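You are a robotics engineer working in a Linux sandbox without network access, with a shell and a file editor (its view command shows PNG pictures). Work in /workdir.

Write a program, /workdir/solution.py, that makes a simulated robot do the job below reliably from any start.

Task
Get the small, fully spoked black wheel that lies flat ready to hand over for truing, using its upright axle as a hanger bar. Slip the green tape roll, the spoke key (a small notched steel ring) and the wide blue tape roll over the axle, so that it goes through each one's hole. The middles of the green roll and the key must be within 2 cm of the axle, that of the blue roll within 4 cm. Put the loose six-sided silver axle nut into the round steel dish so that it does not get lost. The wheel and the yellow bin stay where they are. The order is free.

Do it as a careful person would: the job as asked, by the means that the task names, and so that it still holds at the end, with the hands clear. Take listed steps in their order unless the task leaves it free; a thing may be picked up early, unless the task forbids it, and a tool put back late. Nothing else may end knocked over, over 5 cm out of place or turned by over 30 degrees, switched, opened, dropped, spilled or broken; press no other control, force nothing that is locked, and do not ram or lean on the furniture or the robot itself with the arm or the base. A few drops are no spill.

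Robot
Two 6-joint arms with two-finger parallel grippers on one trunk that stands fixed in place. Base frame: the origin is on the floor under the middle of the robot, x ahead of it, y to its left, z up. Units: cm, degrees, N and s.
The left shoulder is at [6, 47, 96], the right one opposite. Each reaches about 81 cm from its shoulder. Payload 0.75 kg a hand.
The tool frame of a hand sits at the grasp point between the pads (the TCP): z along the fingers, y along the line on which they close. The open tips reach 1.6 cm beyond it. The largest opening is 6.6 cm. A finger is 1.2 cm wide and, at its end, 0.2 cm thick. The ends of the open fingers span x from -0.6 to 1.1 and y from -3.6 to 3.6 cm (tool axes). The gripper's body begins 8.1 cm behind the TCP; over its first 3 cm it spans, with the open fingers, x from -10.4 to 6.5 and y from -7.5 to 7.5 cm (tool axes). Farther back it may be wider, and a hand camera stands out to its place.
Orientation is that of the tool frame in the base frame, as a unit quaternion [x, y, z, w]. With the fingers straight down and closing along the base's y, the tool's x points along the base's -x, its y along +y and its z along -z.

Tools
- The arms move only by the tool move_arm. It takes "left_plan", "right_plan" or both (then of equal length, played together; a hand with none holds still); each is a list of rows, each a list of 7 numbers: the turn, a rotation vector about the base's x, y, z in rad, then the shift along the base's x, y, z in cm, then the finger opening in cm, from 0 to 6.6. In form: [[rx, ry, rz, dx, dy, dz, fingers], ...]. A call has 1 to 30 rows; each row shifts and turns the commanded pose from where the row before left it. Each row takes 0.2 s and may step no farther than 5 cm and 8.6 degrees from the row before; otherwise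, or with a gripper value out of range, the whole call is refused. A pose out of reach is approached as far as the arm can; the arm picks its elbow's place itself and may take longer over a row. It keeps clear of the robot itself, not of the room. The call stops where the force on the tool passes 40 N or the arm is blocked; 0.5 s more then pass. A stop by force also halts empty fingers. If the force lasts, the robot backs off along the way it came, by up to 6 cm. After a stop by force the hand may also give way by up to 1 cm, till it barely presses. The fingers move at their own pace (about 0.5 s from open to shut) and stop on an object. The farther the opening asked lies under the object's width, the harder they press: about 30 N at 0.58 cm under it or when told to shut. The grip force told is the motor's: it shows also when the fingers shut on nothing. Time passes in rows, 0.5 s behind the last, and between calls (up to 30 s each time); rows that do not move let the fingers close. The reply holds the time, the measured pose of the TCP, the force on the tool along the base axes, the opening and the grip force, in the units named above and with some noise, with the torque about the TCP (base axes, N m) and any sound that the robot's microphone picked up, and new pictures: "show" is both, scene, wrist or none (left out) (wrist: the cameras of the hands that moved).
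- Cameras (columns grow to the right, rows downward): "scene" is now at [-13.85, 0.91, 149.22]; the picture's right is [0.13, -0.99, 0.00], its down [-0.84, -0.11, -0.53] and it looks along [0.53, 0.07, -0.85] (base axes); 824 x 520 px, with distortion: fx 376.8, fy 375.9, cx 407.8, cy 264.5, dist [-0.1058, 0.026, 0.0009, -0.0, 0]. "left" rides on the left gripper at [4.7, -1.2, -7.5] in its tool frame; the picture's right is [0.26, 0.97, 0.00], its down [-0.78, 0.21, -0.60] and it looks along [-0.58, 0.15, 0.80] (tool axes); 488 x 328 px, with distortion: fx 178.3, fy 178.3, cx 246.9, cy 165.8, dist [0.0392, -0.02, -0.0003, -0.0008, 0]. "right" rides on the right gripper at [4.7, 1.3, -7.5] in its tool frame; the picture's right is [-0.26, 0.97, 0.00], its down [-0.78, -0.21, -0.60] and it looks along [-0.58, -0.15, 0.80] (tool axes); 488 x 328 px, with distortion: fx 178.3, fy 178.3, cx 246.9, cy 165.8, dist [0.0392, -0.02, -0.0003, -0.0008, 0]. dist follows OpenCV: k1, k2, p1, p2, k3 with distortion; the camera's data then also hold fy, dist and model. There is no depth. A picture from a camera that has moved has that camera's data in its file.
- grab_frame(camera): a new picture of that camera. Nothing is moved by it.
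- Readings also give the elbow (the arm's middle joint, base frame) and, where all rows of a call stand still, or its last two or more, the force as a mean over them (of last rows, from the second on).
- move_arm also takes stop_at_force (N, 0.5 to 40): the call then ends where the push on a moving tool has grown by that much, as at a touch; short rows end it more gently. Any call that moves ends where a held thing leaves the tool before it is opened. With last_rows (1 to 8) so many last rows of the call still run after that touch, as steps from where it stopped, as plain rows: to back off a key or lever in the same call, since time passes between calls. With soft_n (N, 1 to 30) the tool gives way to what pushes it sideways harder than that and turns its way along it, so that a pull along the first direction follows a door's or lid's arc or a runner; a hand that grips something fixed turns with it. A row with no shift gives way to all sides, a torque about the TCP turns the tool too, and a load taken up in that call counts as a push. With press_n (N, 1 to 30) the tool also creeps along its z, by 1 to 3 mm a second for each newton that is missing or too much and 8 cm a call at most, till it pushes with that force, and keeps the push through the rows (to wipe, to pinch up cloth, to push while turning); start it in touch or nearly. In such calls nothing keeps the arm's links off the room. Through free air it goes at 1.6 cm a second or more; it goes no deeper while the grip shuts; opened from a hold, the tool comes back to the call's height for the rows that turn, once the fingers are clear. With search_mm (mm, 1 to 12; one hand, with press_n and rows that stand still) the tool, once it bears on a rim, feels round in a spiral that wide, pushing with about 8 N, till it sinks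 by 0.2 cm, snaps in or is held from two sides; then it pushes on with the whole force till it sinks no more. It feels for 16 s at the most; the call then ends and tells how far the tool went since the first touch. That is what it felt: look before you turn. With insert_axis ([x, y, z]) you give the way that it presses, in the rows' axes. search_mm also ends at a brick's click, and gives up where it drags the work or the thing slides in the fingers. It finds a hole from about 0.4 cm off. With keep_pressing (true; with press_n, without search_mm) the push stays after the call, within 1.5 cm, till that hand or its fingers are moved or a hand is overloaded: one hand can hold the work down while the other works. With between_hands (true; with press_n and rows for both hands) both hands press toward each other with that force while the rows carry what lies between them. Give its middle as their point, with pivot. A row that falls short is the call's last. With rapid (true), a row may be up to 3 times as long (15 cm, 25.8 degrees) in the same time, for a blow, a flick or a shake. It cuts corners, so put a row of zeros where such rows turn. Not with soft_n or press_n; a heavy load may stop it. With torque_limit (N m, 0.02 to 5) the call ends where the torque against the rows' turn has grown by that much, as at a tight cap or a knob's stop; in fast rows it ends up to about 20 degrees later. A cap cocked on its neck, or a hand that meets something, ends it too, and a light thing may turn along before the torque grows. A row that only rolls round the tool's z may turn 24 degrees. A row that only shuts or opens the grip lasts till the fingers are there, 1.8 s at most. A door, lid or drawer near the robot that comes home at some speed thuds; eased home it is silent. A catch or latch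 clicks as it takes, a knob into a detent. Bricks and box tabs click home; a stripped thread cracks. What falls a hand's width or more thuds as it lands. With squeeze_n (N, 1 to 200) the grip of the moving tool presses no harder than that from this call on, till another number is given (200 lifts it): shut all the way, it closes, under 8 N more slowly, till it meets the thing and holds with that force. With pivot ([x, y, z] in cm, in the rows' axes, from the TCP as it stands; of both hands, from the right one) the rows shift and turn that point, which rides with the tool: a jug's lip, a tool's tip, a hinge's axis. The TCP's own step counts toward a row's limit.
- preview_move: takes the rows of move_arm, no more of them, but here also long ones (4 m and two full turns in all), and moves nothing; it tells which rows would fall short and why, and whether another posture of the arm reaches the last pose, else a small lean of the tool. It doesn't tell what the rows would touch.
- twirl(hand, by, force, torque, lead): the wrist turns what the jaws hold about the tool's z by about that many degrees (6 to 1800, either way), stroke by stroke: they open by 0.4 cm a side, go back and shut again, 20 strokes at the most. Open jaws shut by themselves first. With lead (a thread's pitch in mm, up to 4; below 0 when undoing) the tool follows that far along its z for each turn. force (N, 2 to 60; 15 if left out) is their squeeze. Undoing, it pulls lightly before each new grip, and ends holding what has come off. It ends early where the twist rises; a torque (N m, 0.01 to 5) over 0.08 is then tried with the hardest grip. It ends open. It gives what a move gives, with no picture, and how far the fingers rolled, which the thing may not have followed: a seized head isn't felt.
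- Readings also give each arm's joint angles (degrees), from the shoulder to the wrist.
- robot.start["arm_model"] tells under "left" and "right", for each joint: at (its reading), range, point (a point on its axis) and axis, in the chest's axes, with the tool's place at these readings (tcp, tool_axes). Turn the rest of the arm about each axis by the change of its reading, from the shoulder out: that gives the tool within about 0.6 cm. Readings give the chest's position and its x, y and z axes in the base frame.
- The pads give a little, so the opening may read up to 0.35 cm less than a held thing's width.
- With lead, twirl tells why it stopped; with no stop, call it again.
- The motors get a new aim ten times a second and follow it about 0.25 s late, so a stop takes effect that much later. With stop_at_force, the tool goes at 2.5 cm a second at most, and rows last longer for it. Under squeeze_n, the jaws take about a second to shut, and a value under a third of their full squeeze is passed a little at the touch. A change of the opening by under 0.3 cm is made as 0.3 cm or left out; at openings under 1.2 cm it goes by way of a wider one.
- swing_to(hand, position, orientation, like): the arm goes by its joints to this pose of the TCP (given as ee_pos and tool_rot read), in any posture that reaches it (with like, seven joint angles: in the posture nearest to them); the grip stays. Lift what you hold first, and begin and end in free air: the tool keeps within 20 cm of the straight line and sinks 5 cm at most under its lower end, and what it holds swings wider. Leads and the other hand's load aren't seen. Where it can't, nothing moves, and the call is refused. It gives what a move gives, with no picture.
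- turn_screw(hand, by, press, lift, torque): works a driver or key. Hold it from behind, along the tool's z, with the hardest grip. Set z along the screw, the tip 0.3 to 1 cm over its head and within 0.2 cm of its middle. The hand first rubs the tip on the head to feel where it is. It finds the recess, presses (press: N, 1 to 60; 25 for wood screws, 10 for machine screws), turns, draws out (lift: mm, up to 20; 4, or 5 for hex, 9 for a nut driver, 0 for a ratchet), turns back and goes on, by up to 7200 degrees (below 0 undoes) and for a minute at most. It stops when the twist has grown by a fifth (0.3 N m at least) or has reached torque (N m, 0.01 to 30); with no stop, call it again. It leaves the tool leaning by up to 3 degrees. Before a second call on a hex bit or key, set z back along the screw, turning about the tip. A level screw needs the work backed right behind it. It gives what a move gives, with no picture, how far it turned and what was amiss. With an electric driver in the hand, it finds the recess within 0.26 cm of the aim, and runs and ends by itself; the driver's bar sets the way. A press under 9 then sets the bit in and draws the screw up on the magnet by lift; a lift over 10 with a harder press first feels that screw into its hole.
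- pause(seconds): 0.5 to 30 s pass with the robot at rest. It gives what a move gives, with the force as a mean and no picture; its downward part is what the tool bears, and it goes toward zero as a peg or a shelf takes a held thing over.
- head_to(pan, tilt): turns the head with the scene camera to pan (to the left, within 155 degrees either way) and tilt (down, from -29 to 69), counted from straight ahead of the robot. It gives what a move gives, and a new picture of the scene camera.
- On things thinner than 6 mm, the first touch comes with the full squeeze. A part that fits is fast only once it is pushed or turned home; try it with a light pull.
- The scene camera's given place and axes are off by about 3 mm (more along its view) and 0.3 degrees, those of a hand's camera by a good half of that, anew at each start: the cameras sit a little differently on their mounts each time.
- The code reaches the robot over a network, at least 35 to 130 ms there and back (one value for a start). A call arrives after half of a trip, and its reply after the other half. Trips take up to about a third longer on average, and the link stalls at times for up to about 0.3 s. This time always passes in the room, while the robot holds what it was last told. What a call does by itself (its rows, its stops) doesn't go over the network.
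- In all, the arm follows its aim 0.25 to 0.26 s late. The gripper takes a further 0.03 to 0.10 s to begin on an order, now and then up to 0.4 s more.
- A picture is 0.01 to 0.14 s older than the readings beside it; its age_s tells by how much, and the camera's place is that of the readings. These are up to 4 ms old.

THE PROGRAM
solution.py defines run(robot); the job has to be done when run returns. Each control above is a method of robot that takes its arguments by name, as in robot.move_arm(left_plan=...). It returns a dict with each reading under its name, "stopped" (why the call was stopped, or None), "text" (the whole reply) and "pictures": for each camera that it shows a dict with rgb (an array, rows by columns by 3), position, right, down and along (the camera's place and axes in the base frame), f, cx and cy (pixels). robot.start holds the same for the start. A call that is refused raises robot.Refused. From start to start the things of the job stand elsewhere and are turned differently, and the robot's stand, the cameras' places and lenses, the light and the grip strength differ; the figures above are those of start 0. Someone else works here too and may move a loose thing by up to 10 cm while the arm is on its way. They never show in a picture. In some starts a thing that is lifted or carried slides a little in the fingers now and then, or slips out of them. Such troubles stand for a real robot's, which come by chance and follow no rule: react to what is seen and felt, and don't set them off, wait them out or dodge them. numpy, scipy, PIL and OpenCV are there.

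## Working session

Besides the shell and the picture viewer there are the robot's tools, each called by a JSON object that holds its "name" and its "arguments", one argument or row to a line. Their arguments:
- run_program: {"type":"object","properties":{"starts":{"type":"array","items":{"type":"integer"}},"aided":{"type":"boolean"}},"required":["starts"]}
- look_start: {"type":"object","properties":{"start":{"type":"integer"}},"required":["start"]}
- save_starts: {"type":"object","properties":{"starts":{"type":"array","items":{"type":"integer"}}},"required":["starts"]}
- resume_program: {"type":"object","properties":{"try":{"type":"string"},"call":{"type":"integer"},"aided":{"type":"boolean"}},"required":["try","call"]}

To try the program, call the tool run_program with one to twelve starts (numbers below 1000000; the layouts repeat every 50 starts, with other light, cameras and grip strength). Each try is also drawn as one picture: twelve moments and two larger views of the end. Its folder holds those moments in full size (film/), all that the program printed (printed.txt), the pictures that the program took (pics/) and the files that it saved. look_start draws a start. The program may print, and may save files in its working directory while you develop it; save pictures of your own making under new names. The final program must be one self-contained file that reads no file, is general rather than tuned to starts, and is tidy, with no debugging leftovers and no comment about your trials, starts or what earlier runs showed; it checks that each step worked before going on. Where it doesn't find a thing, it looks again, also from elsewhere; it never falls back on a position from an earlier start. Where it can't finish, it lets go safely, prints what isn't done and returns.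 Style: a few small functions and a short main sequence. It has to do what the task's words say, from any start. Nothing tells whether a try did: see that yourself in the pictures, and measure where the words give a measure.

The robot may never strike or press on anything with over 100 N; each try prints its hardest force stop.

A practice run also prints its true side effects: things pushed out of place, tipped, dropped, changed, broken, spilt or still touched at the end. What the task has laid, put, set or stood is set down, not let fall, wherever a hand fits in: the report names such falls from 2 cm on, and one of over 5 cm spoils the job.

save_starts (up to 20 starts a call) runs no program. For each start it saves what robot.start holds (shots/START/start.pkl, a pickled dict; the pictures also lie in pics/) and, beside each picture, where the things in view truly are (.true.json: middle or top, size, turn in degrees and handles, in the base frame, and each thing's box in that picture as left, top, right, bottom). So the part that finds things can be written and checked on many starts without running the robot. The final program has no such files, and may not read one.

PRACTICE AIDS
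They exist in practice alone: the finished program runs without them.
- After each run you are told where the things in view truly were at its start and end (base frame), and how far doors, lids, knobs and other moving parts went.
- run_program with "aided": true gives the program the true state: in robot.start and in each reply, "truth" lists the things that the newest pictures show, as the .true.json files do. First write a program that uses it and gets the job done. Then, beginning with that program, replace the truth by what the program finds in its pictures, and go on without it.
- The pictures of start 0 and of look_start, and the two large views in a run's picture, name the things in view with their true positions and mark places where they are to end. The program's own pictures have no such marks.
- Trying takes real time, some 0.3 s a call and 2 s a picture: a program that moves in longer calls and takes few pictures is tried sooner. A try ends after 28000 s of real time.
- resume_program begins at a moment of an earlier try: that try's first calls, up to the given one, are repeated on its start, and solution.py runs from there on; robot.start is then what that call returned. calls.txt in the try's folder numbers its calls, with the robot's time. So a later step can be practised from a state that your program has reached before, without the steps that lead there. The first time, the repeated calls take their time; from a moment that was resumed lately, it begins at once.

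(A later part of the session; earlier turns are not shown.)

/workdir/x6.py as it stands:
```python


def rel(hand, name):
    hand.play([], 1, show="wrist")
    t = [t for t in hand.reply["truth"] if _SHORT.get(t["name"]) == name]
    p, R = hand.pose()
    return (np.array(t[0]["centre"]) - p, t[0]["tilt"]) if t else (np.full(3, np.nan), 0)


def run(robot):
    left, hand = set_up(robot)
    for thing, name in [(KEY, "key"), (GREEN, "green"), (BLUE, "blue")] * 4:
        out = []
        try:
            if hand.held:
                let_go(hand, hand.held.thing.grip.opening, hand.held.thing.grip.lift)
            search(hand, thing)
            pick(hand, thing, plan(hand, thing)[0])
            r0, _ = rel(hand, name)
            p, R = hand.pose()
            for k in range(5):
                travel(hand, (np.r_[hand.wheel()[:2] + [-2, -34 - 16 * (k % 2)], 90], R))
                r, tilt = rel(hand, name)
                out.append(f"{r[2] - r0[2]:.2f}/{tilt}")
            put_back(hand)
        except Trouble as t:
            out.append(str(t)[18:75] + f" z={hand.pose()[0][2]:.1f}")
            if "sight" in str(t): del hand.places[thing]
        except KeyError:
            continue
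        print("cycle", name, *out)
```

{"name": "run_program", "arguments": {
  "starts": [19,86,7,16],
  "aided": true
}}

```text
start 19: the program ran to its end; ended at 665 s after 454 calls; force stops 0; side effects: none; picture: runs/018_start19/film.png
truly, at the start (base frame, cm): front axle nut middle [42.4, 19.2, 78.4], turned 88.0 degrees; steel parts dish middle [47.8, 34.1, 80.1], turned -23.0 degrees; insulating tape middle [40.9, -39.7, 78.9], turned 80.0 degrees; small laced wheel middle [45.0, -5.0, 92.8], turned -90.0 degrees; spoke key middle [52.8, -46.7, 78.4], turned -2.0 degrees; masking tape middle [45.0, -56.3, 79.2], turned -90.0 degrees; parts bin middle [45.0, -5.0, 84.2], turned -90.0 degrees
truly, at the end (base frame, cm): front axle nut middle [42.4, 19.2, 78.4], turned 88.0 degrees; steel parts dish middle [47.8, 34.1, 80.1], turned -23.0 degrees; insulating tape middle [43.2, -48.9, 78.9], turned 92.0 degrees; small laced wheel middle [45.0, -5.0, 92.8], turned -90.0 degrees; spoke key middle [52.6, -46.8, 78.4], turned -1.0 degrees; masking tape middle [45.2, -55.7, 80.3], turned -91.0 degrees; spanner middle [43.0, -70.0, 78.4], turned -8.0 degrees; reflector bag middle [63.2, -41.4, 81.1], turned -90.0 degrees; sponge middle [37.0, -82.0, 79.6]; black wrapped seat post middle [79.0, -58.2, 79.8], turned -90.0 degrees; black wrapped seat post middle [80.4, -55.7, 79.8], turned -90.0 degrees; wrapped seat post middle [83.3, -46.1, 79.6], turned -90.0 degrees; black wrapped fork middle [90.8, -61.5, 83.6], turned -90.0 degrees; green parts bag middle [83.7, -38.0, 81.1], turned -90.0 degrees; bolt bag middle [87.4, -42.2, 83.5], turned -90.0 degrees
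cycle key 0.04/0 0.04/1 0.06/0 -0.08/1 -0.11/1
cycle green 0.05/0 0.06/0 0.01/0 -0.04/0 -0.02/0
cycle blue 0.06/1 0.06/1 0.08/1 0.08/1 0.06/1
cycle key 0.03/1 0.00/1 0.03/1 0.04/0 0.09/0
cycle green 0.05/1 0.00/1 0.13/1 0.05/1 -0.03/1
cycle blue 0.08/1 -0.01/1 0.05/1 0.07/0 -0.01/1
cycle key  stopped in row 4 (right hand): the held thing left the t z=89.6
cycle green 0.01/1 -0.04/1 -0.02/1 0.00/1 -0.04/1
cycle blue 0.00/0 -0.04/0 0.05/0 -0.01/1 0.00/3
cycle key -0.27/7 -0.30/7 -0.29/7 -0.31/7 -0.41/10
cycle green 0.00/0  stopped in row 6 (right hand): the held thing left the t z=89.8
cycle blue -0.03/4 0.04/5 -0.05/4 -0.05/5 -0.02/4

start 86: the program ran to its end; ended at 577 s after 387 calls; force stops 0; side effects: spoke key was let fall 2 cm into its place; picture: runs/018_start86/film.png
truly, at the start (base frame, cm): front axle nut middle [44.0, 16.1, 78.4], turned 156.0 degrees; steel parts dish middle [44.8, 26.7, 80.1], turned -88.0 degrees; insulating tape middle [36.7, -30.2, 78.9], turned 54.0 degrees; small laced wheel middle [45.0, 0.0, 92.8], turned -90.0 degrees; spoke key middle [51.9, -23.2, 78.4], turned 40.0 degrees; masking tape middle [45.0, -48.0, 79.2], turned -90.0 degrees; parts bin middle [45.0, 0.0, 84.2], turned -90.0 degrees
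truly, at the end (base frame, cm): front axle nut middle [44.0, 16.1, 78.4], turned 156.0 degrees; steel parts dish middle [44.8, 26.7, 80.1], turned -88.0 degrees; insulating tape middle [34.7, -35.5, 78.9], turned 55.0 degrees; small laced wheel middle [45.0, 0.0, 92.8], turned -90.0 degrees; spoke key middle [51.4, -24.5, 78.4], turned 10.0 degrees; masking tape middle [44.4, -47.7, 79.2], turned -91.0 degrees; spanner middle [43.0, -65.0, 78.4], turned -8.0 degrees; reflector bag middle [63.3, -36.4, 81.1], turned -90.0 degrees; sponge middle [37.0, -77.0, 79.6]; black wrapped seat post middle [79.0, -53.2, 79.8], turned -90.0 degrees; black wrapped seat post middle [80.4, -50.7, 79.8], turned -90.0 degrees; wrapped seat post middle [83.3, -41.0, 79.6], turned -90.0 degrees
cycle key -0.27/0 -0.37/0 -0.40/1 -0.32/0 -0.31/0
cycle green l is not where it was z=86.2
cycle blue 0.04/0 0.09/0 0.06/0 0.03/0 0.11/0
cycle key -0.01/0 0.00/1 0.00/1 -0.02/1 0.04/1
cycle green 0.14/1 0.06/1 0.14/1 0.05/1 0.13/1
cycle blue 0.02/1 -0.00/1 0.09/1 -0.02/1 0.10/1
cycle key -0.01/1 -0.06/0 -0.04/0 -0.09/0 -0.15/4
cycle green -0.58/2 -0.57/2 -0.60/2 -0.63/2 -0.57/2
cycle blue 0.03/3 0.02/6 0.14/6 0.02/6 0.14/10
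cycle key  stopped in row 4 (right hand): the held thing left the t z=89.0
cycle green -0.00/1 -0.03/1 0.01/1 0.03/1 0.08/1
cycle blue  stopped in row 4 (right hand): the held thing left the t z=89.1

start 7: the program ran to its end; ended at 643 s after 422 calls; force stops 0; side effects: none; picture: runs/018_start7/film.png
truly, at the start (base frame, cm): front axle nut middle [54.7, 49.2, 78.4], turned -178.0 degrees; steel parts dish middle [43.7, 68.7, 80.1], turned 104.0 degrees; insulating tape middle [36.0, -15.8, 78.9], turned -141.0 degrees; small laced wheel middle [45.0, 0.0, 92.8], turned -90.0 degrees; spoke key middle [52.4, -17.4, 78.4], turned 42.0 degrees; masking tape middle [40.6, -31.7, 79.2], turned 38.0 degrees; parts bin middle [45.0, 0.0, 84.2], turned -90.0 degrees
truly, at the end (base frame, cm): front axle nut middle [54.7, 49.2, 78.4], turned -178.0 degrees; steel parts dish middle [43.7, 68.7, 80.1], turned 104.0 degrees; insulating tape middle [36.1, -15.6, 78.9], turned -131.0 degrees; small laced wheel middle [45.0, 0.0, 92.8], turned -90.0 degrees; spoke key middle [44.1, -14.2, 78.4], turned 34.0 degrees; masking tape middle [39.3, -34.9, 79.2], turned -37.0 degrees; reflector bag middle [63.3, -36.4, 81.1], turned -90.0 degrees; spanner middle [43.0, -65.0, 78.4], turned -8.0 degrees; parts bin middle [45.0, 0.0, 84.2], turned -90.0 degrees; black wrapped seat post middle [79.0, -53.2, 79.8], turned -90.0 degrees; black wrapped seat post middle [80.4, -50.7, 79.8], turned -90.0 degrees; sponge middle [37.0, -77.0, 79.6]; wrapped seat post middle [83.3, -41.0, 79.6], turned -90.0 degrees; green parts bag middle [83.7, -33.0, 81.1], turned -90.0 degrees; bolt bag middle [87.5, -37.2, 83.5], turned -90.0 degrees
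cycle key 0.06/1 0.09/0 0.12/1 0.11/0 -0.17/3
cycle green -0.63/0 -0.66/0 -0.63/0 -0.64/0 -0.59/0
cycle blue  stopped in row 5 (right hand): the held thing left the t z=90.1
cycle key 0.15/1 0.07/2 0.22/1 0.12/2 0.19/1
cycle green 0.12/0 0.07/0 0.13/0 0.07/1 0.08/0
cycle blue -0.06/1 -0.09/4 -0.10/4 -0.10/4 -0.16/3
cycle key ot where it was z=80.9
cycle green 0.17/0 0.22/1 0.17/1 0.15/1 0.17/1
cycle blue 0.06/1 0.09/1 -0.12/9 -0.13/9 -0.20/9
cycle key 0.05/0 0.03/1 0.06/1 0.04/0 0.02/1
cycle green -0.01/1 0.02/1 0.06/0 -0.47/4 -0.70/6
cycle blue -0.07/1 0.01/3 -0.00/3 0.04/4 -0.05/3

start 16: the program ran to its end; ended at 595 s after 402 calls; force stops 0; side effects: none; picture: runs/018_start16/film.png
truly, at the start (base frame, cm): front axle nut middle [49.2, 6.3, 78.4], turned 47.0 degrees; steel parts dish middle [41.4, 37.8, 80.1], turned -81.0 degrees; insulating tape middle [41.4, -32.2, 78.9], turned -71.0 degrees; small laced wheel middle [45.0, -5.0, 92.8], turned -90.0 degrees; spoke key middle [45.9, -42.7, 78.4], turned -117.0 degrees; masking tape middle [45.0, -53.4, 79.2], turned -90.0 degrees; parts bin middle [45.0, -5.0, 84.2], turned -90.0 degrees
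truly, at the end (base frame, cm): front axle nut middle [49.2, 6.3, 78.4], turned 47.0 degrees; steel parts dish middle [41.4, 37.8, 80.1], turned -81.0 degrees; insulating tape middle [36.4, -30.3, 78.9], turned -69.0 degrees; small laced wheel middle [45.0, -5.0, 92.8], turned -90.0 degrees; spoke key middle [46.1, -42.6, 78.4], turned -114.0 degrees; masking tape middle [44.4, -53.3, 79.2], turned -95.0 degrees; spanner middle [43.0, -70.0, 78.4], turned -8.0 degrees; reflector bag middle [63.2, -41.4, 81.1], turned -90.0 degrees; sponge middle [37.0, -82.0, 79.6]; black wrapped seat post middle [79.0, -58.2, 79.8], turned -90.0 degrees; black wrapped seat post middle [80.4, -55.7, 79.8], turned -90.0 degrees; wrapped seat post middle [83.3, -46.1, 79.6], turned -90.0 degrees
cycle key 0.01/0 0.10/0 -0.03/0 0.11/0 0.04/0
cycle green 0.10/0 0.16/1 0.14/1 0.15/1 0.10/2
cycle blue 0.06/0 0.02/5 -0.09/5 -0.00/5 -0.02/5
cycle key -0.35/4 -0.20/4 -0.33/4 -0.24/4 -0.30/4
cycle green l is not where it was z=81.6
cycle blue -0.10/0 -0.02/0 0.02/1 0.01/0 -0.03/1
cycle key -0.02/0 0.10/0 0.00/0 0.04/0 -0.01/0
cycle green 0.14/0 0.16/0 0.09/0 0.23/0 0.08/0
cycle blue 0.06/0 0.09/3 0.11/3 0.12/6 -0.01/5
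cycle key -0.01/0 0.07/1 0.07/0 0.06/0 0.01/0
cycle green 0.06/1 0.19/1 0.07/1 0.13/1 0.09/1
cycle blue -0.02/0 0.02/0 -0.00/2 0.03/2 0.00/2
```

```bash
cd /workdir
cat > solution.py <<'E'
def run(robot):
    robot.pause(seconds=3)
    robot.move_arm(right_plan=[[0,0,0,0,0,1,6.6]]*3)
    robot.pause(seconds=3)
E
grep -n '!! call' runs/018*/dbg.txt | cut -c1-190
```

```text
runs/018_start19/dbg.txt:109:  !! call 257 stopped in row 4 (right hand): the held thing left the tool; the commanded pose is now the measured one | []
runs/018_start19/dbg.txt:174:  !! call 417 stopped in row 6 (right hand): the held thing left the tool; the commanded pose is now the measured one | []
runs/018_start7/dbg.txt:43:  !! call 105 stopped in row 5 (right hand): the held thing left the tool; the commanded pose is now the measured one | []
runs/018_start86/dbg.txt:125:  !! call 321 stopped in row 4 (right hand): the held thing left the tool; the commanded pose is now the measured one | []
runs/018_start86/dbg.txt:152:  !! call 387 stopped in row 4 (right hand): the held thing left the tool; the commanded pose is now the measured one | []
```

{"name": "resume_program", "arguments": {
  "try": "014_start19",
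  "call": 84
}}

```text
start 19: the program ran to its end; ended at 153 s after 3 calls; force stops 0; side effects: spoke key was dropped, not set down; spoke key was let fall 6 cm into its place; picture: runs/019_start19/film.png
truly, at the start (base frame, cm): front axle nut middle [42.4, 19.2, 78.4], turned 88.0 degrees; steel parts dish middle [47.8, 34.1, 80.1], turned -23.0 degrees; insulating tape middle [40.9, -39.7, 78.9], turned 80.0 degrees; small laced wheel middle [45.0, -5.0, 92.8], turned -90.0 degrees; spoke key middle [52.8, -46.7, 78.4], turned -2.0 degrees; masking tape middle [45.0, -56.3, 79.2], turned -90.0 degrees; parts bin middle [45.0, -5.0, 84.2], turned -90.0 degrees
truly, at the end (base frame, cm):
```

{"name": "resume_program", "arguments": {
  "try": "014_start19",
  "call": 150
}}

```text
start 19: the program ran to its end; ended at 255 s after 3 calls; force stops 0; side effects: spoke key was dropped, not set down; picture: runs/020_start19/film.png
truly, at the start (base frame, cm): front axle nut middle [42.4, 19.2, 78.4], turned 88.0 degrees; steel parts dish middle [47.8, 34.1, 80.1], turned -23.0 degrees; insulating tape middle [40.9, -39.7, 78.9], turned 80.0 degrees; small laced wheel middle [45.0, -5.0, 92.8], turned -90.0 degrees; spoke key middle [52.8, -46.7, 78.4], turned -2.0 degrees; masking tape middle [45.0, -56.3, 79.2], turned -90.0 degrees; parts bin middle [45.0, -5.0, 84.2], turned -90.0 degrees
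truly, at the end (base frame, cm): front axle nut middle [42.4, 19.2, 78.4], turned 88.0 degrees; steel parts dish middle [47.8, 34.1, 80.1], turned -23.0 degrees; insulating tape middle [44.5, -4.4, 97.8], turned 88.0 degrees; small laced wheel middle [45.0, -5.0, 92.8], turned -90.0 degrees; spoke key middle [52.8, -38.1, 78.4], turned 70.0 degrees; masking tape middle [44.6, -4.6, 96.9], turned -72.0 degrees; reflector bag middle [63.2, -41.4, 81.1], turned -90.0 degrees; spanner middle [43.0, -70.0, 78.4], turned -8.0 degrees; black wrapped seat post middle [79.0, -58.2, 79.8], turned -90.0 degrees; black wrapped seat post middle [80.4, -55.7, 79.8], turned -90.0 degrees; wrapped seat post middle [83.3, -46.1, 79.6], turned -90.0 degrees; green parts bag middle [83.7, -38.0, 81.1], turned -90.0 degrees; bolt bag middle [87.4, -42.2, 83.5], turned -90.0 degrees; parts bin middle [45.0, -5.0, 84.3], turned -90.0 degrees; black wrapped fork middle [90.8, -61.5, 83.6], turned -90.0 degrees; sponge middle [37.0, -82.0, 79.6]
```

{"name": "resume_program", "arguments": {
  "try": "014_start86",
  "call": 27
}}

```text
start 86: the program ran to its end; ended at 58 s after 3 calls; force stops 0; side effects: masking tape was dropped, not set down; picture: runs/021_start86/film.png
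truly, at the start (base frame, cm): front axle nut middle [44.0, 16.1, 78.4], turned 156.0 degrees; steel parts dish middle [44.8, 26.7, 80.1], turned -88.0 degrees; insulating tape middle [36.7, -30.2, 78.9], turned 54.0 degrees; small laced wheel middle [45.0, 0.0, 92.8], turned -90.0 degrees; spoke key middle [51.9, -23.2, 78.4], turned 40.0 degrees; masking tape middle [45.0, -48.0, 79.2], turned -90.0 degrees; parts bin middle [45.0, 0.0, 84.2], turned -90.0 degrees
truly, at the end (base frame, cm): front axle nut middle [44.0, 16.1, 78.4], turned 156.0 degrees; steel parts dish middle [44.8, 26.7, 80.1], turned -88.0 degrees; insulating tape middle [36.7, -30.2, 78.9], turned 54.0 degrees; small laced wheel middle [45.0, 0.0, 92.8], turned -90.0 degrees; spoke key middle [51.9, -23.2, 78.4], turned 40.0 degrees; masking tape middle [49.5, -47.9, 79.2], turned -64.0 degrees; reflector bag middle [63.3, -36.4, 81.1], turned -90.0 degrees; spanner middle [43.0, -65.0, 78.4], turned -8.0 degrees; sponge middle [37.0, -77.0, 79.6]
```

```bash
cd /workdir && cat build.sh && wc -l src/*.py && cat src/00*.py src/10_arm.py
```

```text
#!/bin/sh
cd /workdir; cat src/*.py > solution.py; [ "$1" = final ] || cat devtail.py >> solution.py; python3 -c "exec(open('solution.py').read())" && wc -l solution.py
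  171 src/10_arm.py
  218 src/20_view.py
  103 src/30_find.py
  113 src/40_hand.py
  112 src/50_room.py
  327 src/60_job.py
 1044 total
from collections import namedtuple
from functools import partial
from itertools import product

import cv2
import numpy as np
from scipy.optimize import least_squares
from scipy.signal import fftconvolve
from scipy.spatial.transform import Rotation as Rot

LEDGE, WHEEL_Z, AXLE_TOP, HIGH, RIM = 78.0, 92.8, 99.9, 104.5, 20.95
FAST, SLOW = 3.0, 0.7
TIP = np.array([0.0, 0.0, 1.58])
OPEN = 6.6
UP = np.array([0.0, 0.0, 1.0])
SIDE = {"right": 1, "left": -1}
JOINT_LOW = np.array([-175, -104, 2, -175, -105, -175.0])
JOINT_HIGH = np.array([175, 70, 178, 175, 126, 175.0])
RIM_EDGE, DISH_FLOOR = 19.62, 79.35
TOOL_FRAME = np.zeros(3), np.eye(3)
# The finger on the tool's +y side when shut: its corners, and three edges of its tip as the hand camera sees it.
FINGER_CORNERS = np.array([[-0.1, 0, 1.6], [1.0, 0, 1.6], [-0.1, 0.3, 1.6], [1.0, 0.3, 1.6],
                           [-2.7, 0.7, -5.3], [2.0, 0.7, -5.0], [-2.7, 2.7, -5.3], [2.2, 2.7, -4.6],
                           [-2.0, 0.7, -7.0], [2.0, 0.7, -7.0], [-2.0, 3.1, -7.0], [2.0, 3.1, -7.0]])
FINGER_EDGES = np.array([[[0.1, 0, 1.564], [0.75, 0, 1.56]], [[-0.85, 0.172, -0.2], [-0.323, 0.026, 1.25]],
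                         [[0.753, 0.409, 1.4], [1.081, 0.976, -0.1]]])
UPPER_ARM, ARM_KINK, FOREARM, HAND = 30.59, 11.23, 30.0, 20.0


class Trouble(Exception):
    """A step did not work and has to be begun again."""


def turn(axis, degrees):
    c, s = np.cos(np.radians(degrees)), np.sin(np.radians(degrees))
    i, j = (axis + 1) % 3, (axis + 2) % 3
    m = np.eye(3)
    m[i, i], m[i, j], m[j, i], m[j, j] = c, -s, s, c
    return m


def slanted(heading, slant):
    """Tool axes for fingers that point along a heading, slanted from straight down, camera on top."""
    return turn(2, heading) @ turn(1, 180 - slant) @ turn(2, 180)


def level(heading):
    return turn(2, heading)[:, 0]


def apart(a, b):
    return np.linalg.norm((a - b)[:2])


def shoulder(side):
    return np.array([6.0, -47.0 * side, 96.0])


def forward(side, q):
    """TCP and tool axes for six joint angles."""
    waist = turn(2, side * q[0])
    fore = waist @ turn(1, q[1] + q[2] - 90)
    axes = fore @ turn(0, side * q[3]) @ turn(1, q[4]) @ turn(0, side * q[5]) @ turn(1, 90)
    elbow = shoulder(side) + UPPER_ARM * (waist @ turn(1, q[1] + ARM_KINK))[:, 2]
    return elbow + FOREARM * fore[:, 0] + HAND * axes[:, 2], axes


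def inverse(side, tcp, axes, like=None):
    """Joint angles for a pose (elbow up, wrist bent down or nearest to `like`), or None out of reach."""
    wrist = tcp - HAND * axes[:, 2] - shoulder(side)
    span = np.linalg.norm(wrist)
    if not 5 < span < UPPER_ARM + FOREARM - 0.1:
        return None
    waist = np.degrees(np.arctan2(wrist[1], wrist[0]))
    rise = np.degrees(np.arcsin(wrist[2] / span))
    above, below = (np.degrees(np.arccos((a * a + span * span - b * b) / (2 * a * span)))
                    for a, b in ((UPPER_ARM, FOREARM), (FOREARM, UPPER_ARM)))
    lift = 90 - rise - above - ARM_KINK
    m = (turn(2, waist) @ turn(1, below - rise)).T @ axes @ turn(1, -90)
    a, b, c = np.degrees([np.arctan2(m[1, 0], -m[2, 0]), np.arccos(np.clip(m[0, 0], -1, 1)),
                          np.arctan2(m[0, 1], m[0, 2])])
    ways = [np.array([side * waist, lift, 90 - lift - rise + below, side * (a + flip), bend, side * (c + flip)])
            for flip, bend in ((0, b), (180, -b))]
    ways = [(q + 180) % 360 - 180 for q in ways]
    return ways[0] if like is None else min(ways, key=lambda q: np.abs(q - like).sum())


def between(a, b, share):
    spin = Rot.from_matrix(b[1] @ a[1].T).as_rotvec()
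    return a[0] + share * (b[0] - a[0]), Rot.from_rotvec(share * spin).as_matrix() @ a[1]


def steps(a, b, cm, degrees):
    """Poses along the straight way from pose a to pose b."""
    angle = np.degrees(Rot.from_matrix(b[1] @ a[1].T).magnitude())
    n = int(max(1, np.ceil(np.linalg.norm(b[0] - a[0]) / cm), np.ceil(angle / degrees)))
    return [between(a, b, (i + 1) / n) for i in range(n)]


class Arm:
    """One arm. Its poses are true ones: the joint readings plus the errors that the pictures show."""

    def __init__(self, robot, hand):
        self.robot, self.hand, self.side = robot, hand, SIDE[hand]
        self.error = np.zeros(6)
        self.lag = np.zeros((2, 6))
        self.way = np.ones(6)
        self.opening = OPEN
        self.read(robot.start)
        self.command = self.reading

    def read(self, reply):
        self.reply = reply
        self.reading = (np.array(reply[self.hand + "_ee_pos"]),
                        Rot.from_quat(reply[self.hand + "_tool_rot"]).as_matrix())
        self.q = inverse(self.side, *self.reading, like=np.delete(reply[self.hand + "_joint angles"], 2))
        self.width = reply[self.hand + "_width"]

    def pose(self):
        return forward(self.side, self.q + self.error[:6])

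    def trail(self, q, way):
        """How far each joint stays behind its command while it turns this way."""
        tcp, axes = forward(self.side, q)
        reach = np.linalg.norm((tcp - 0.7 * HAND * axes[:, 2] - shoulder(self.side))[:2])
        rising = np.array([-0.12, 0.2, -0.05, -0.35, -0.25, -0.15]) + self.lag[0]
        falling = np.array([0.13, 0.35 + 0.043 * reach, 0.75, -0.05, 0.12, 0.12]) + self.lag[1]
        return np.where(way > 0, rising, falling)

    def play(self, commands, rest, **options):
        rows, last = [], self.command
        for command in commands:
            for pose in steps(last, command, 4.9, 8.4):
                rows.append([*Rot.from_matrix(pose[1] @ last[1].T).as_rotvec(), *(pose[0] - last[0]), self.opening])
                last = pose
        rows = np.array(rows + [[0, 0, 0, 0, 0, 0, self.opening]] * rest, float).tolist()
        self.command = last
        for i in range(0, len(rows), 30):
            self.read(self.robot.move_arm(**{self.hand + "_plan": rows[i:i + 30]}, **options))
            if self.reply["stopped"]:
                self.command = self.reading
                raise Trouble(f"{self.hand} arm stopped: {self.reply['stopped']}")

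    def follow(self, goal, pace, rest=1):
        """Go to a pose in a straight line at `pace` cm a row, commanding each joint ahead by its friction."""
        q, commands = self.q, []
        for pose in steps(self.pose(), goal, pace, 2 * pace):
            wanted = inverse(self.side, *pose, like=q + self.error[:6])
            if wanted is None:
                raise Trouble(f"the {self.hand} arm cannot reach {pose[0].round()}")
            step = wanted - self.error[:6] - q
            q, self.way = q + step, np.where(np.abs(step) > 0.03, np.sign(step), self.way)
            commands.append(forward(self.side, q - self.trail(q, self.way)))
        self.play(commands, rest)
        self.lag[(self.way < 0).astype(int), range(6)] += np.clip(self.q - q, -0.5, 0.5) * [.2, .4, .2, .15, .15, .15]

    def settle(self, goal, within, pace=0.5):
        for _ in range(4):
            if np.abs(self.pose()[0] - goal[0]).max() > within:
                self.follow(goal, pace)

    def grip(self, opening):
        self.opening = opening
        self.play([], 4)

    def swing(self, tcp, axes):
        q = inverse(self.side, tcp, axes) - self.error[:6]
        self.command = forward(self.side, q)
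        self.read(self.robot.swing_to(hand=self.hand, position=self.command[0].tolist(),
                                      orientation=Rot.from_matrix(self.command[1]).as_quat().tolist(),
                                      like=np.insert(q, 2, 0).tolist()))cat: 'src/00*.py': No such file or directory
```

```bash
cd /workdir && cat src/20_view.py src/30_find.py
```

```text
# ---------------------------------------------------------------- pictures

class View:
    """A picture together with its camera's place."""

    def __init__(self, picture):
        self.rgb = np.asarray(picture["rgb"], np.float32)
        self.position = np.array(picture["position"], float)
        self.axes = np.array([picture["right"], picture["down"], picture["along"]], float)
        self.lens = np.array([[picture["f"], 0, picture["cx"]],
                              [0, picture.get("fy", picture["f"]), picture["cy"]], [0, 0, 1.0]])
        self.dist = np.array(picture.get("dist", np.zeros(5)), float)
        self.free = np.ones(self.rgb.shape[:2], np.float32)

    def ride_on(self, reading):
        """Tie a hand camera to its tool frame."""
        self.mount = reading[1].T @ (self.position - reading[0]), self.axes @ reading[1]

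    def put(self, pose, shift):
        """Place a hand camera for this pose of its tool and this shift on its mount."""
        self.position, self.axes = pose[0] + pose[1] @ (self.mount[0] + shift), self.mount[1] @ pose[1].T
        return self

    def hide(self, corners):
        hidden = cv2.fillConvexPoly(0 * self.free, cv2.convexHull(self.pixels(corners, np.inf).astype(np.int32)), 1)
        self.free *= 1 - cv2.dilate(hidden, disc(2))

    def pixels(self, points, field=3.0):
        c = (points - self.position) @ self.axes.T
        x, y = (c[..., i] / np.maximum(c[..., 2], 1e-3) for i in (0, 1))
        rr = np.minimum(x * x + y * y, 3.0)
        k1, k2, p1, p2, k3 = self.dist
        bend = 1 + rr * (k1 + rr * (k2 + rr * k3))
        bent = np.stack([x * bend + 2 * p1 * x * y + p2 * (rr + 2 * x * x),
                         y * bend + 2 * p2 * x * y + p1 * (rr + 2 * y * y)], -1)
        return np.where(rr[..., None] < field, bent * np.diag(self.lens)[:2] + self.lens[:2, 2], -50.0)

    def on_plane(self, pixels, z):
        rays = cv2.undistortPoints(np.reshape(pixels, (-1, 1, 2)).astype(float), self.lens, self.dist)[:, 0]
        rays = np.c_[rays, np.ones(len(rays))] @ self.axes
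        return self.position + rays * (z - self.position[2]) / rays[:, 2:]

    def sample(self, points):
        """Colours at a two-dimensional array of points, and whether they are in sight."""
        at = self.pixels(points).astype(np.float32)
        return (cv2.remap(self.rgb, at, None, cv2.INTER_CUBIC, borderMode=cv2.BORDER_REPLICATE).clip(1, 255),
                cv2.remap(self.free, at, None, cv2.INTER_LINEAR) > 0.99)

    def off_axle(self, points, wheel):
        """How far from the axle the line of sight to each point passes the wheel's plane."""
        share = (WHEEL_Z - points[..., 2:]) / (self.position[2] - points[..., 2:])
        passing = np.linalg.norm((points + share * (self.position - points) - wheel)[..., :2], axis=-1)
        return np.where(self.position[2] > WHEEL_Z - 2, passing, 99.0)


def grid(middle, half_x, half_y, cell):
    x, y = np.meshgrid(np.arange(-round(half_x / cell), round(half_x / cell) + 1) * cell,
                       np.arange(-round(half_y / cell), round(half_y / cell) + 1) * cell, indexing="ij")
    return np.stack([x, y, 0 * x], -1) + middle


def blur(image, sigma, weight=None):
    if weight is None:
        return cv2.GaussianBlur(image.astype(np.float32), (0, 0), sigma)
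    return blur(image * weight, sigma) / (blur(weight, sigma) + 1e-4)


def shade(rgb):
    return np.log(rgb.mean(-1) + 8)


def tint(rgb):
    """Red, green and blue against their mean, free of brightness."""
    logs = np.log(rgb + 12)
    return logs - logs.mean(-1, keepdims=True)


def disc(radius):
    return cv2.getStructuringElement(cv2.MORPH_ELLIPSE, (2 * radius + 1, 2 * radius + 1))


def summit(three):
    """Where the top lies between three samples, counted from the middle one."""
    a, b, c = three
    return np.clip(0.5 * (a - c) / np.minimum(a - 2 * b + c, -1e-6), -0.5, 0.5)


def refine(misfit, start, guess, spread):
    """Weigh measurements against a guess with the covariance `spread`. Outliers count little."""
    root = np.linalg.inv(np.linalg.cholesky(spread))
    fit = least_squares(lambda x: np.r_[np.arcsinh(misfit(x + guess)), root @ x], start - guess, method="lm",
                        max_nfev=40 * len(guess))
    return guess + fit.x, np.linalg.inv(fit.jac.T @ fit.jac)


def rises(image, free, ends, slack):
    """For strokes in pixels: the way to their left, offsets along it, and how the image rises there."""
    across = (ends[:, 1] - ends[:, 0])[:, ::-1] * [1, -1]
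    across /= np.linalg.norm(across, axis=1, keepdims=True) + 1e-9
    offsets = np.arange(-slack, slack + 0.1, 0.25)
    lines = (ends.mean(1)[:, None] + offsets[:, None] * across[:, None]).astype(np.float32)
    behind, ahead = (cv2.remap(image, lines + np.float32(d * across[:, None]), None, cv2.INTER_CUBIC) for d in (-0.8, 0.8))
    seen = cv2.remap(cv2.erode(free, disc(1), borderValue=0), lines, None, cv2.INTER_LINEAR) > 0.99
    return across, offsets, (ahead - behind) * seen


def likeliest(image, free, outline, guess, spread):
    """Of many random parameters round the guess, those that put the outline on most edges."""
    ends, root = outline(guess), np.linalg.cholesky(spread)
    across, offsets, rise = rises(image, free, ends, 30)
    votes = cv2.GaussianBlur(rise.clip(-0.05, 0.2).astype(np.float32), (25, 1), 4)
    slopes = np.array([((outline(guess + 0.1 * way) - ends).mean(1) * across).sum(1) / 0.1 for way in root.T])
    draws = np.random.default_rng(0).normal(size=(6000, len(guess))) * np.linspace(0, 2.5, 6000)[:, None]
    columns = np.clip(4 * draws @ slopes + len(offsets) / 2, 0, len(offsets) - 1).astype(int)
    return guess + root @ draws[votes[np.arange(len(ends)), columns].sum(1).argmax()]


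def fit_outline(image, free, outline, guess, spread, noise=0.5):
    """Fit parameters so that `outline`, short strokes in pixels, runs where the image rises to their left.

    Gives the parameters, their covariance and the number of strokes that lie on such an edge."""
    x, fitted, hits = likeliest(image, free, outline, guess, spread), spread, 0
    for slack in (4, 2.5, 2):
        ends = outline(x)
        across, offsets, rise = rises(image, free, ends, slack)
        best = rise[:, 1:-1].argmax(1) + 1
        three = rise[np.arange(len(ends)), best + np.array([[-1], [0], [1]])]
        good = (three[1] > 0.08) & (three[1] >= three.max(0)) & (three.min(0) > 0)
        if good.sum() < 10:
            return guess, spread, 0
        found = (ends.mean(1) * across).sum(1) + offsets[best] + 0.25 * summit(three)

        def misfit(x):
            return ((outline(x).mean(1) * across).sum(1) - found)[good] / noise
        x, fitted = refine(misfit, x, guess, spread)
        hits = int((np.abs(misfit(x)) < 1.5).sum())
    return x, fitted, hits


def circle(radius, strokes):
    """Strokes round a level circle; seen from above, the inside is to their left."""
    angles = np.linspace(0, 2 * np.pi, strokes, endpoint=False)[:, None] + [-0.01, 0.01]
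    return radius * np.stack([np.cos(angles), np.sin(angles), 0 * angles], -1)


def tilted(points, normal):
    """Level points, leant so that they lie across this normal."""
    axis = np.cross(UP, normal)
    return points @ Rot.from_rotvec(axis / np.sinc(np.arccos(np.clip(normal[2], -1, 1)) / np.pi)).as_matrix().T


class Ledge:
    """The speckle of the concrete as the head camera sees it: a map that hand pictures are matched to."""

    CELL = 0.15

    def __init__(self, view, wheel):
        points = grid([wheel[0], wheel[1], LEDGE], 24, 90, self.CELL)
        rgb, seen = view.sample(points)
        seen &= view.off_axle(points, wheel) > RIM + 2.5
        middle = slice(len(points) // 2 - 40, len(points) // 2 + 40)
        colour = np.median(rgb[middle][seen[middle]], 0)
        alike = (np.abs(tint(rgb) - tint(colour)).max(-1) < 0.06) & (shade(rgb) > shade(colour) - 0.35)
        rows = np.flatnonzero((alike & seen).sum(1) > 0.45 * seen.sum(1))
        rows = max(np.split(rows, np.flatnonzero(np.diff(rows) > 3) + 1), key=len)
        self.front, self.back = points[rows[[0, -1]], 0, 0]
        self.eye, self.wheel, self.points = view.position, wheel, points
        self.inside = (points[..., 0] > self.front + 0.5) & (points[..., 0] < self.back - 0.5)
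        self.speckle, self.known = self.speckle_of(view, points, self.inside)

    def corrected(self, points, error):
        """Where points of the map truly lie, if the head camera is shifted and turned by `error`."""
        eye = self.eye + error[:3]
        rays = (points - self.eye) @ Rot.from_rotvec(error[3:], degrees=True).as_matrix().T
        return eye + rays * (points[..., 2:] - eye[2]) / rays[..., 2:]

    def speckle_of(self, view, points, inside):
        rgb, seen = view.sample(points)
        seen &= inside & (view.off_axle(points, self.wheel) > RIM + 2.5)
        if seen.sum() < 500:
            return np.zeros((2,) + seen.shape, np.float32)
        light, colours = shade(rgb), tint(blur(rgb, 1.5))
        seen &= np.abs(colours - np.median(colours[seen], 0)).max(-1) < 0.07
        filled = cv2.morphologyEx(blur(light, 1), cv2.MORPH_CLOSE, disc(3))
        steep = cv2.morphologyEx(filled, cv2.MORPH_GRADIENT, disc(2)) > 0.16
        seen &= ~steep & (np.abs(filled - np.median(filled[seen] if seen.any() else 0)) < 0.5)
        known = cv2.morphologyEx(cv2.erode(seen.astype(np.float32), disc(2)), cv2.MORPH_OPEN, disc(5))
        return np.clip(blur(light, 1.2, known) - blur(light, 5, known), -0.12, 0.04) * known, known

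    def matches(self, view, error, slack):
        """Pixels of a hand picture and the points of the map that they show, if up to `slack` cm off."""
        half, reach = 20, int(slack / self.CELL)
        near = np.flatnonzero(np.abs(self.points[0, :, 1] - view.position[1]) < 36)
        part = np.s_[:, near[0]:near[-1] + 1]
        points = self.points[part]
        speckle, known = self.speckle_of(view, self.corrected(points, error), self.inside[part])
        theirs, sure = (np.pad(a[part], reach) for a in (self.speckle, self.known))
        spots, scores, pairs = [], [], []
        for i, j in product(range(half, len(points) - half, half), range(half, len(near) - half, half)):
            own = np.s_[i - half:i + half + 1, j - half:j + half + 1]
            wide = np.s_[i - half:i + half + 1 + 2 * reach, j - half:j + half + 1 + 2 * reach]
            if known[own].mean() > 0.3:
                both, a, b, area = (cv2.matchTemplate(u[wide], v[own], cv2.TM_CCORR) for u, v in (
                    (theirs, speckle), (theirs ** 2, known), (sure, speckle ** 2), (sure, known)))
                spots.append(points[own][known[own] > 0].mean(0))
                scores.append(both / np.sqrt(np.abs(a * b) + 1e-4) * (area > 400))
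        if spots:
            votes = blur(sum(cv2.dilate(s, disc(3)).clip(0) ** 4 for s in scores), 2)
            window = np.hypot(*(np.indices(votes.shape).T - np.unravel_index(votes.argmax(), votes.shape)).T) < 8
        for spot, score in zip(spots, scores):
            i, j = np.unravel_index((score * window).argmax(), score.shape)
            if score[i, j] > 0.45 and 0 < min(i, j) and max(i, j) < 2 * reach:
                shift = np.array([i + summit(score[i - 1:i + 2, j]), j + summit(score[i, j - 1:j + 2])]) - reach
                pairs.append((spot, spot + np.r_[shift * self.CELL, 0]))
        pairs = np.reshape(pairs, (-1, 2, 3))
        return view.pixels(self.corrected(pairs[:, 0], error)), pairs[:, 1]


# ---------------------------------------------------------------- finding things

def round_about(image, cell, inner, outer, waves=0):
    """At each cell, the mean of the image over a ring round it, or the size of so many waves on that ring."""
    n = int(outer / cell) + 1
    x, y = np.mgrid[-n:n + 1, -n:n + 1] * cell
    r = np.hypot(x, y)
    weight = np.clip((r - inner) / cell + 0.5 + (inner == 0), 0, 1) * np.clip((outer - r) / cell + 0.5, 0, 1)
    if waves == 0:
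        return fftconvolve(image, weight / weight.sum(), "same")
    return fftconvolve(image, weight / weight.sum() * np.exp(-1j * waves * np.arctan2(y, x)), "same")


def roll_score(rgb, seen, cell, thing, channel):
    """A ring of the tape's colour, with none of it in the hole."""
    colours = tint(rgb)
    colours -= np.median(colours[seen > 0], 0).clip(-0.15, 0.15)
    strength = colours[..., channel] - np.maximum(colours[..., 0], colours[..., 3 - channel])
    coloured = np.clip(strength / 0.08 - 1, 0, 1) * seen
    core = thing.hole + 0.35
    tape, hole, beyond = (round_about(coloured, cell, a, b) / np.maximum(round_about(seen, cell, a, b), 0.6)
                          for a, b in ((core, thing.radius), (0, core), (thing.radius, thing.radius + 1)))
    return tape - 1.5 * hole - 0.3 * beyond


def key_score(rgb, seen, cell, thing):
    """Eight dark notches, evenly spread."""
    light = shade(rgb)
    dark = cv2.morphologyEx(light, cv2.MORPH_BLACKHAT, disc(round(0.35 / cell))) * seen
    dark = np.sqrt(dark + 0.01) - 0.1
    waves = {n: np.abs(round_about(dark, cell, 1.4, 1.95, n)) for n in (0, 3, 5, 6, 8)}
    return 2 * (waves[8] - (waves[3] + waves[5] + waves[6]) / 3) / (waves[0] + 0.05)


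def nut_score(rgb, seen, cell, thing):
    """A small black hole with metal all round it."""
    light = shade(rgb)
    about = np.min([np.roll(light, np.round(0.52 / cell * level(a)[:2]).astype(int), (0, 1))
                    for a in range(0, 360, 30)], 0)
    return (about - round_about(light, cell, 0, 0.22)) * cv2.erode(seen, disc(round(0.6 / cell)), borderValue=0)


def dish_score(rgb, seen, cell, thing):
    """An edge that runs along a circle of the dish's size."""
    light, seen = blur(shade(rgb), 1.0), cv2.erode(seen, disc(2))
    slope = cv2.Sobel(light, cv2.CV_32F, 0, 1) + 1j * cv2.Sobel(light, cv2.CV_32F, 1, 0)
    ways, rim = slope ** 2 / (np.abs(slope) ** 2 + 0.3 ** 2), (cell, thing.radius - 2 * cell, thing.radius)
    return 2 * round_about(ways * seen, *rim, 2).real / np.maximum(round_about(seen, *rim), 0.5)


# `sure` is the least score of a find. A grip has the fingers' opening, how far their tips lie above the thing's
# underside, ahead of its middle and to its side, and how far they come from behind and from above.
Thing = namedtuple("Thing", "name radius hole height cell score sure grip")
Grip = namedtuple("Grip", "opening width above ahead aside back lift")
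BLUE = Thing("blue tape roll", 5.6, 3.78, 2.5, 0.15, partial(roll_score, channel=2), 0.5,
             Grip(4.0, 1.8, 0.8, 0.6, 4.65, 0, 2.8))
GREEN = Thing("green tape roll", 3.1, 1.69, 1.9, 0.1, partial(roll_score, channel=1), 0.5,
              Grip(OPEN, 6.1, 0.45, 0.4, 0, 4, 0.25))
KEY = Thing("spoke key", 2.1, 1.05, 0.9, 0.08, key_score, 0.72, Grip(6.0, 4.1, 0.15, 0.4, 0, 0, 0.3))
NUT = Thing("axle nut", 0.95, 0.35, 0.9, 0.07, nut_score, 0.65, Grip(3.4, 1.4, 0.15, 0.2, 0, 0, 0.3))
DISH = Thing("steel dish", 7.5, 5.3, 4.2, 0.15, dish_score, 0.9, Grip(4.0, 0.7, 2.4, 0.6, 6.9, 0, 2.4))


def spot(view, thing, middle, half_x, half_y):
    """The best place for the middle of the thing's top in a level field round `middle`, and its score."""
    rim = round((thing.radius + 1) / thing.cell)
    points = grid(middle, half_x + rim * thing.cell, half_y + rim * thing.cell, thing.cell)
    rgb, seen = view.sample(points)
    if seen.sum() < 50:
        return np.array(middle), 0.0
    score = thing.score(rgb, seen.astype(np.float32), thing.cell, thing)
    field = score[rim:-rim, rim:-rim]
    i, j = np.array(np.unravel_index(field.argmax(), field.shape)) + rim
    return points[i, j] + thing.cell * np.array([summit(score[i - 1:i + 2, j]), summit(score[i, j - 1:j + 2]), 0]), score[i, j]


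def fit_core(view, thing, top, normal, doubt):
    """The middle of a roll's top and its normal, from the edge of its cardboard core, or None."""
    strokes = tilted(circle(thing.hole + 0.355, 60), normal)

    def outline(x):
        return view.pixels(x[:3] + strokes @ Rot.from_rotvec([*x[3:], 0]).as_matrix().T)
    x, _, hits = fit_outline(np.log(view.rgb[..., 0] + 12), view.free, outline, np.r_[top, 0, 0],
                             np.diag(np.square(doubt)))
    return (x[:3], Rot.from_rotvec([*x[3:], 0]).apply(normal)) if hits > 24 else None


def find_wheel(view):
    """The middle of the rim that lies over the yellow bin, from the head camera, or None."""
    points = grid([45, 0, WHEEL_Z], 45, 55, 0.3)
    rgb, seen = view.sample(points)
    colours = tint(rgb)
    yellow = (colours[..., 1] - colours[..., 2] > 0.45) & (colours[..., 0] - colours[..., 1] < 0.3) & seen
    dark = cv2.morphologyEx(shade(rgb), cv2.MORPH_BLACKHAT, disc(8)).clip(0, 1) * seen
    score = round_about(dark, 0.3, RIM - 1.6, RIM) * round_about(yellow, 0.3, 0, 9).clip(0, 0.25)
    guess = points[np.unravel_index(score.argmax(), score.shape)]
    strokes = circle(RIM, 120)[:, ::-1]
    strokes[..., 2] = np.where((strokes @ ((view.position - guess) * [1, 1, 0]) > RIM ** 2), -1.5, 1.5)
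    wheel, _, hits = fit_outline(shade(view.rgb), view.free, lambda x: view.pixels(x + strokes), guess,
                                 np.diag([0.5, 0.5, 1e-4]), 0.8)
    return wheel if score.max() > 0.1 and hits > 45 else None
```

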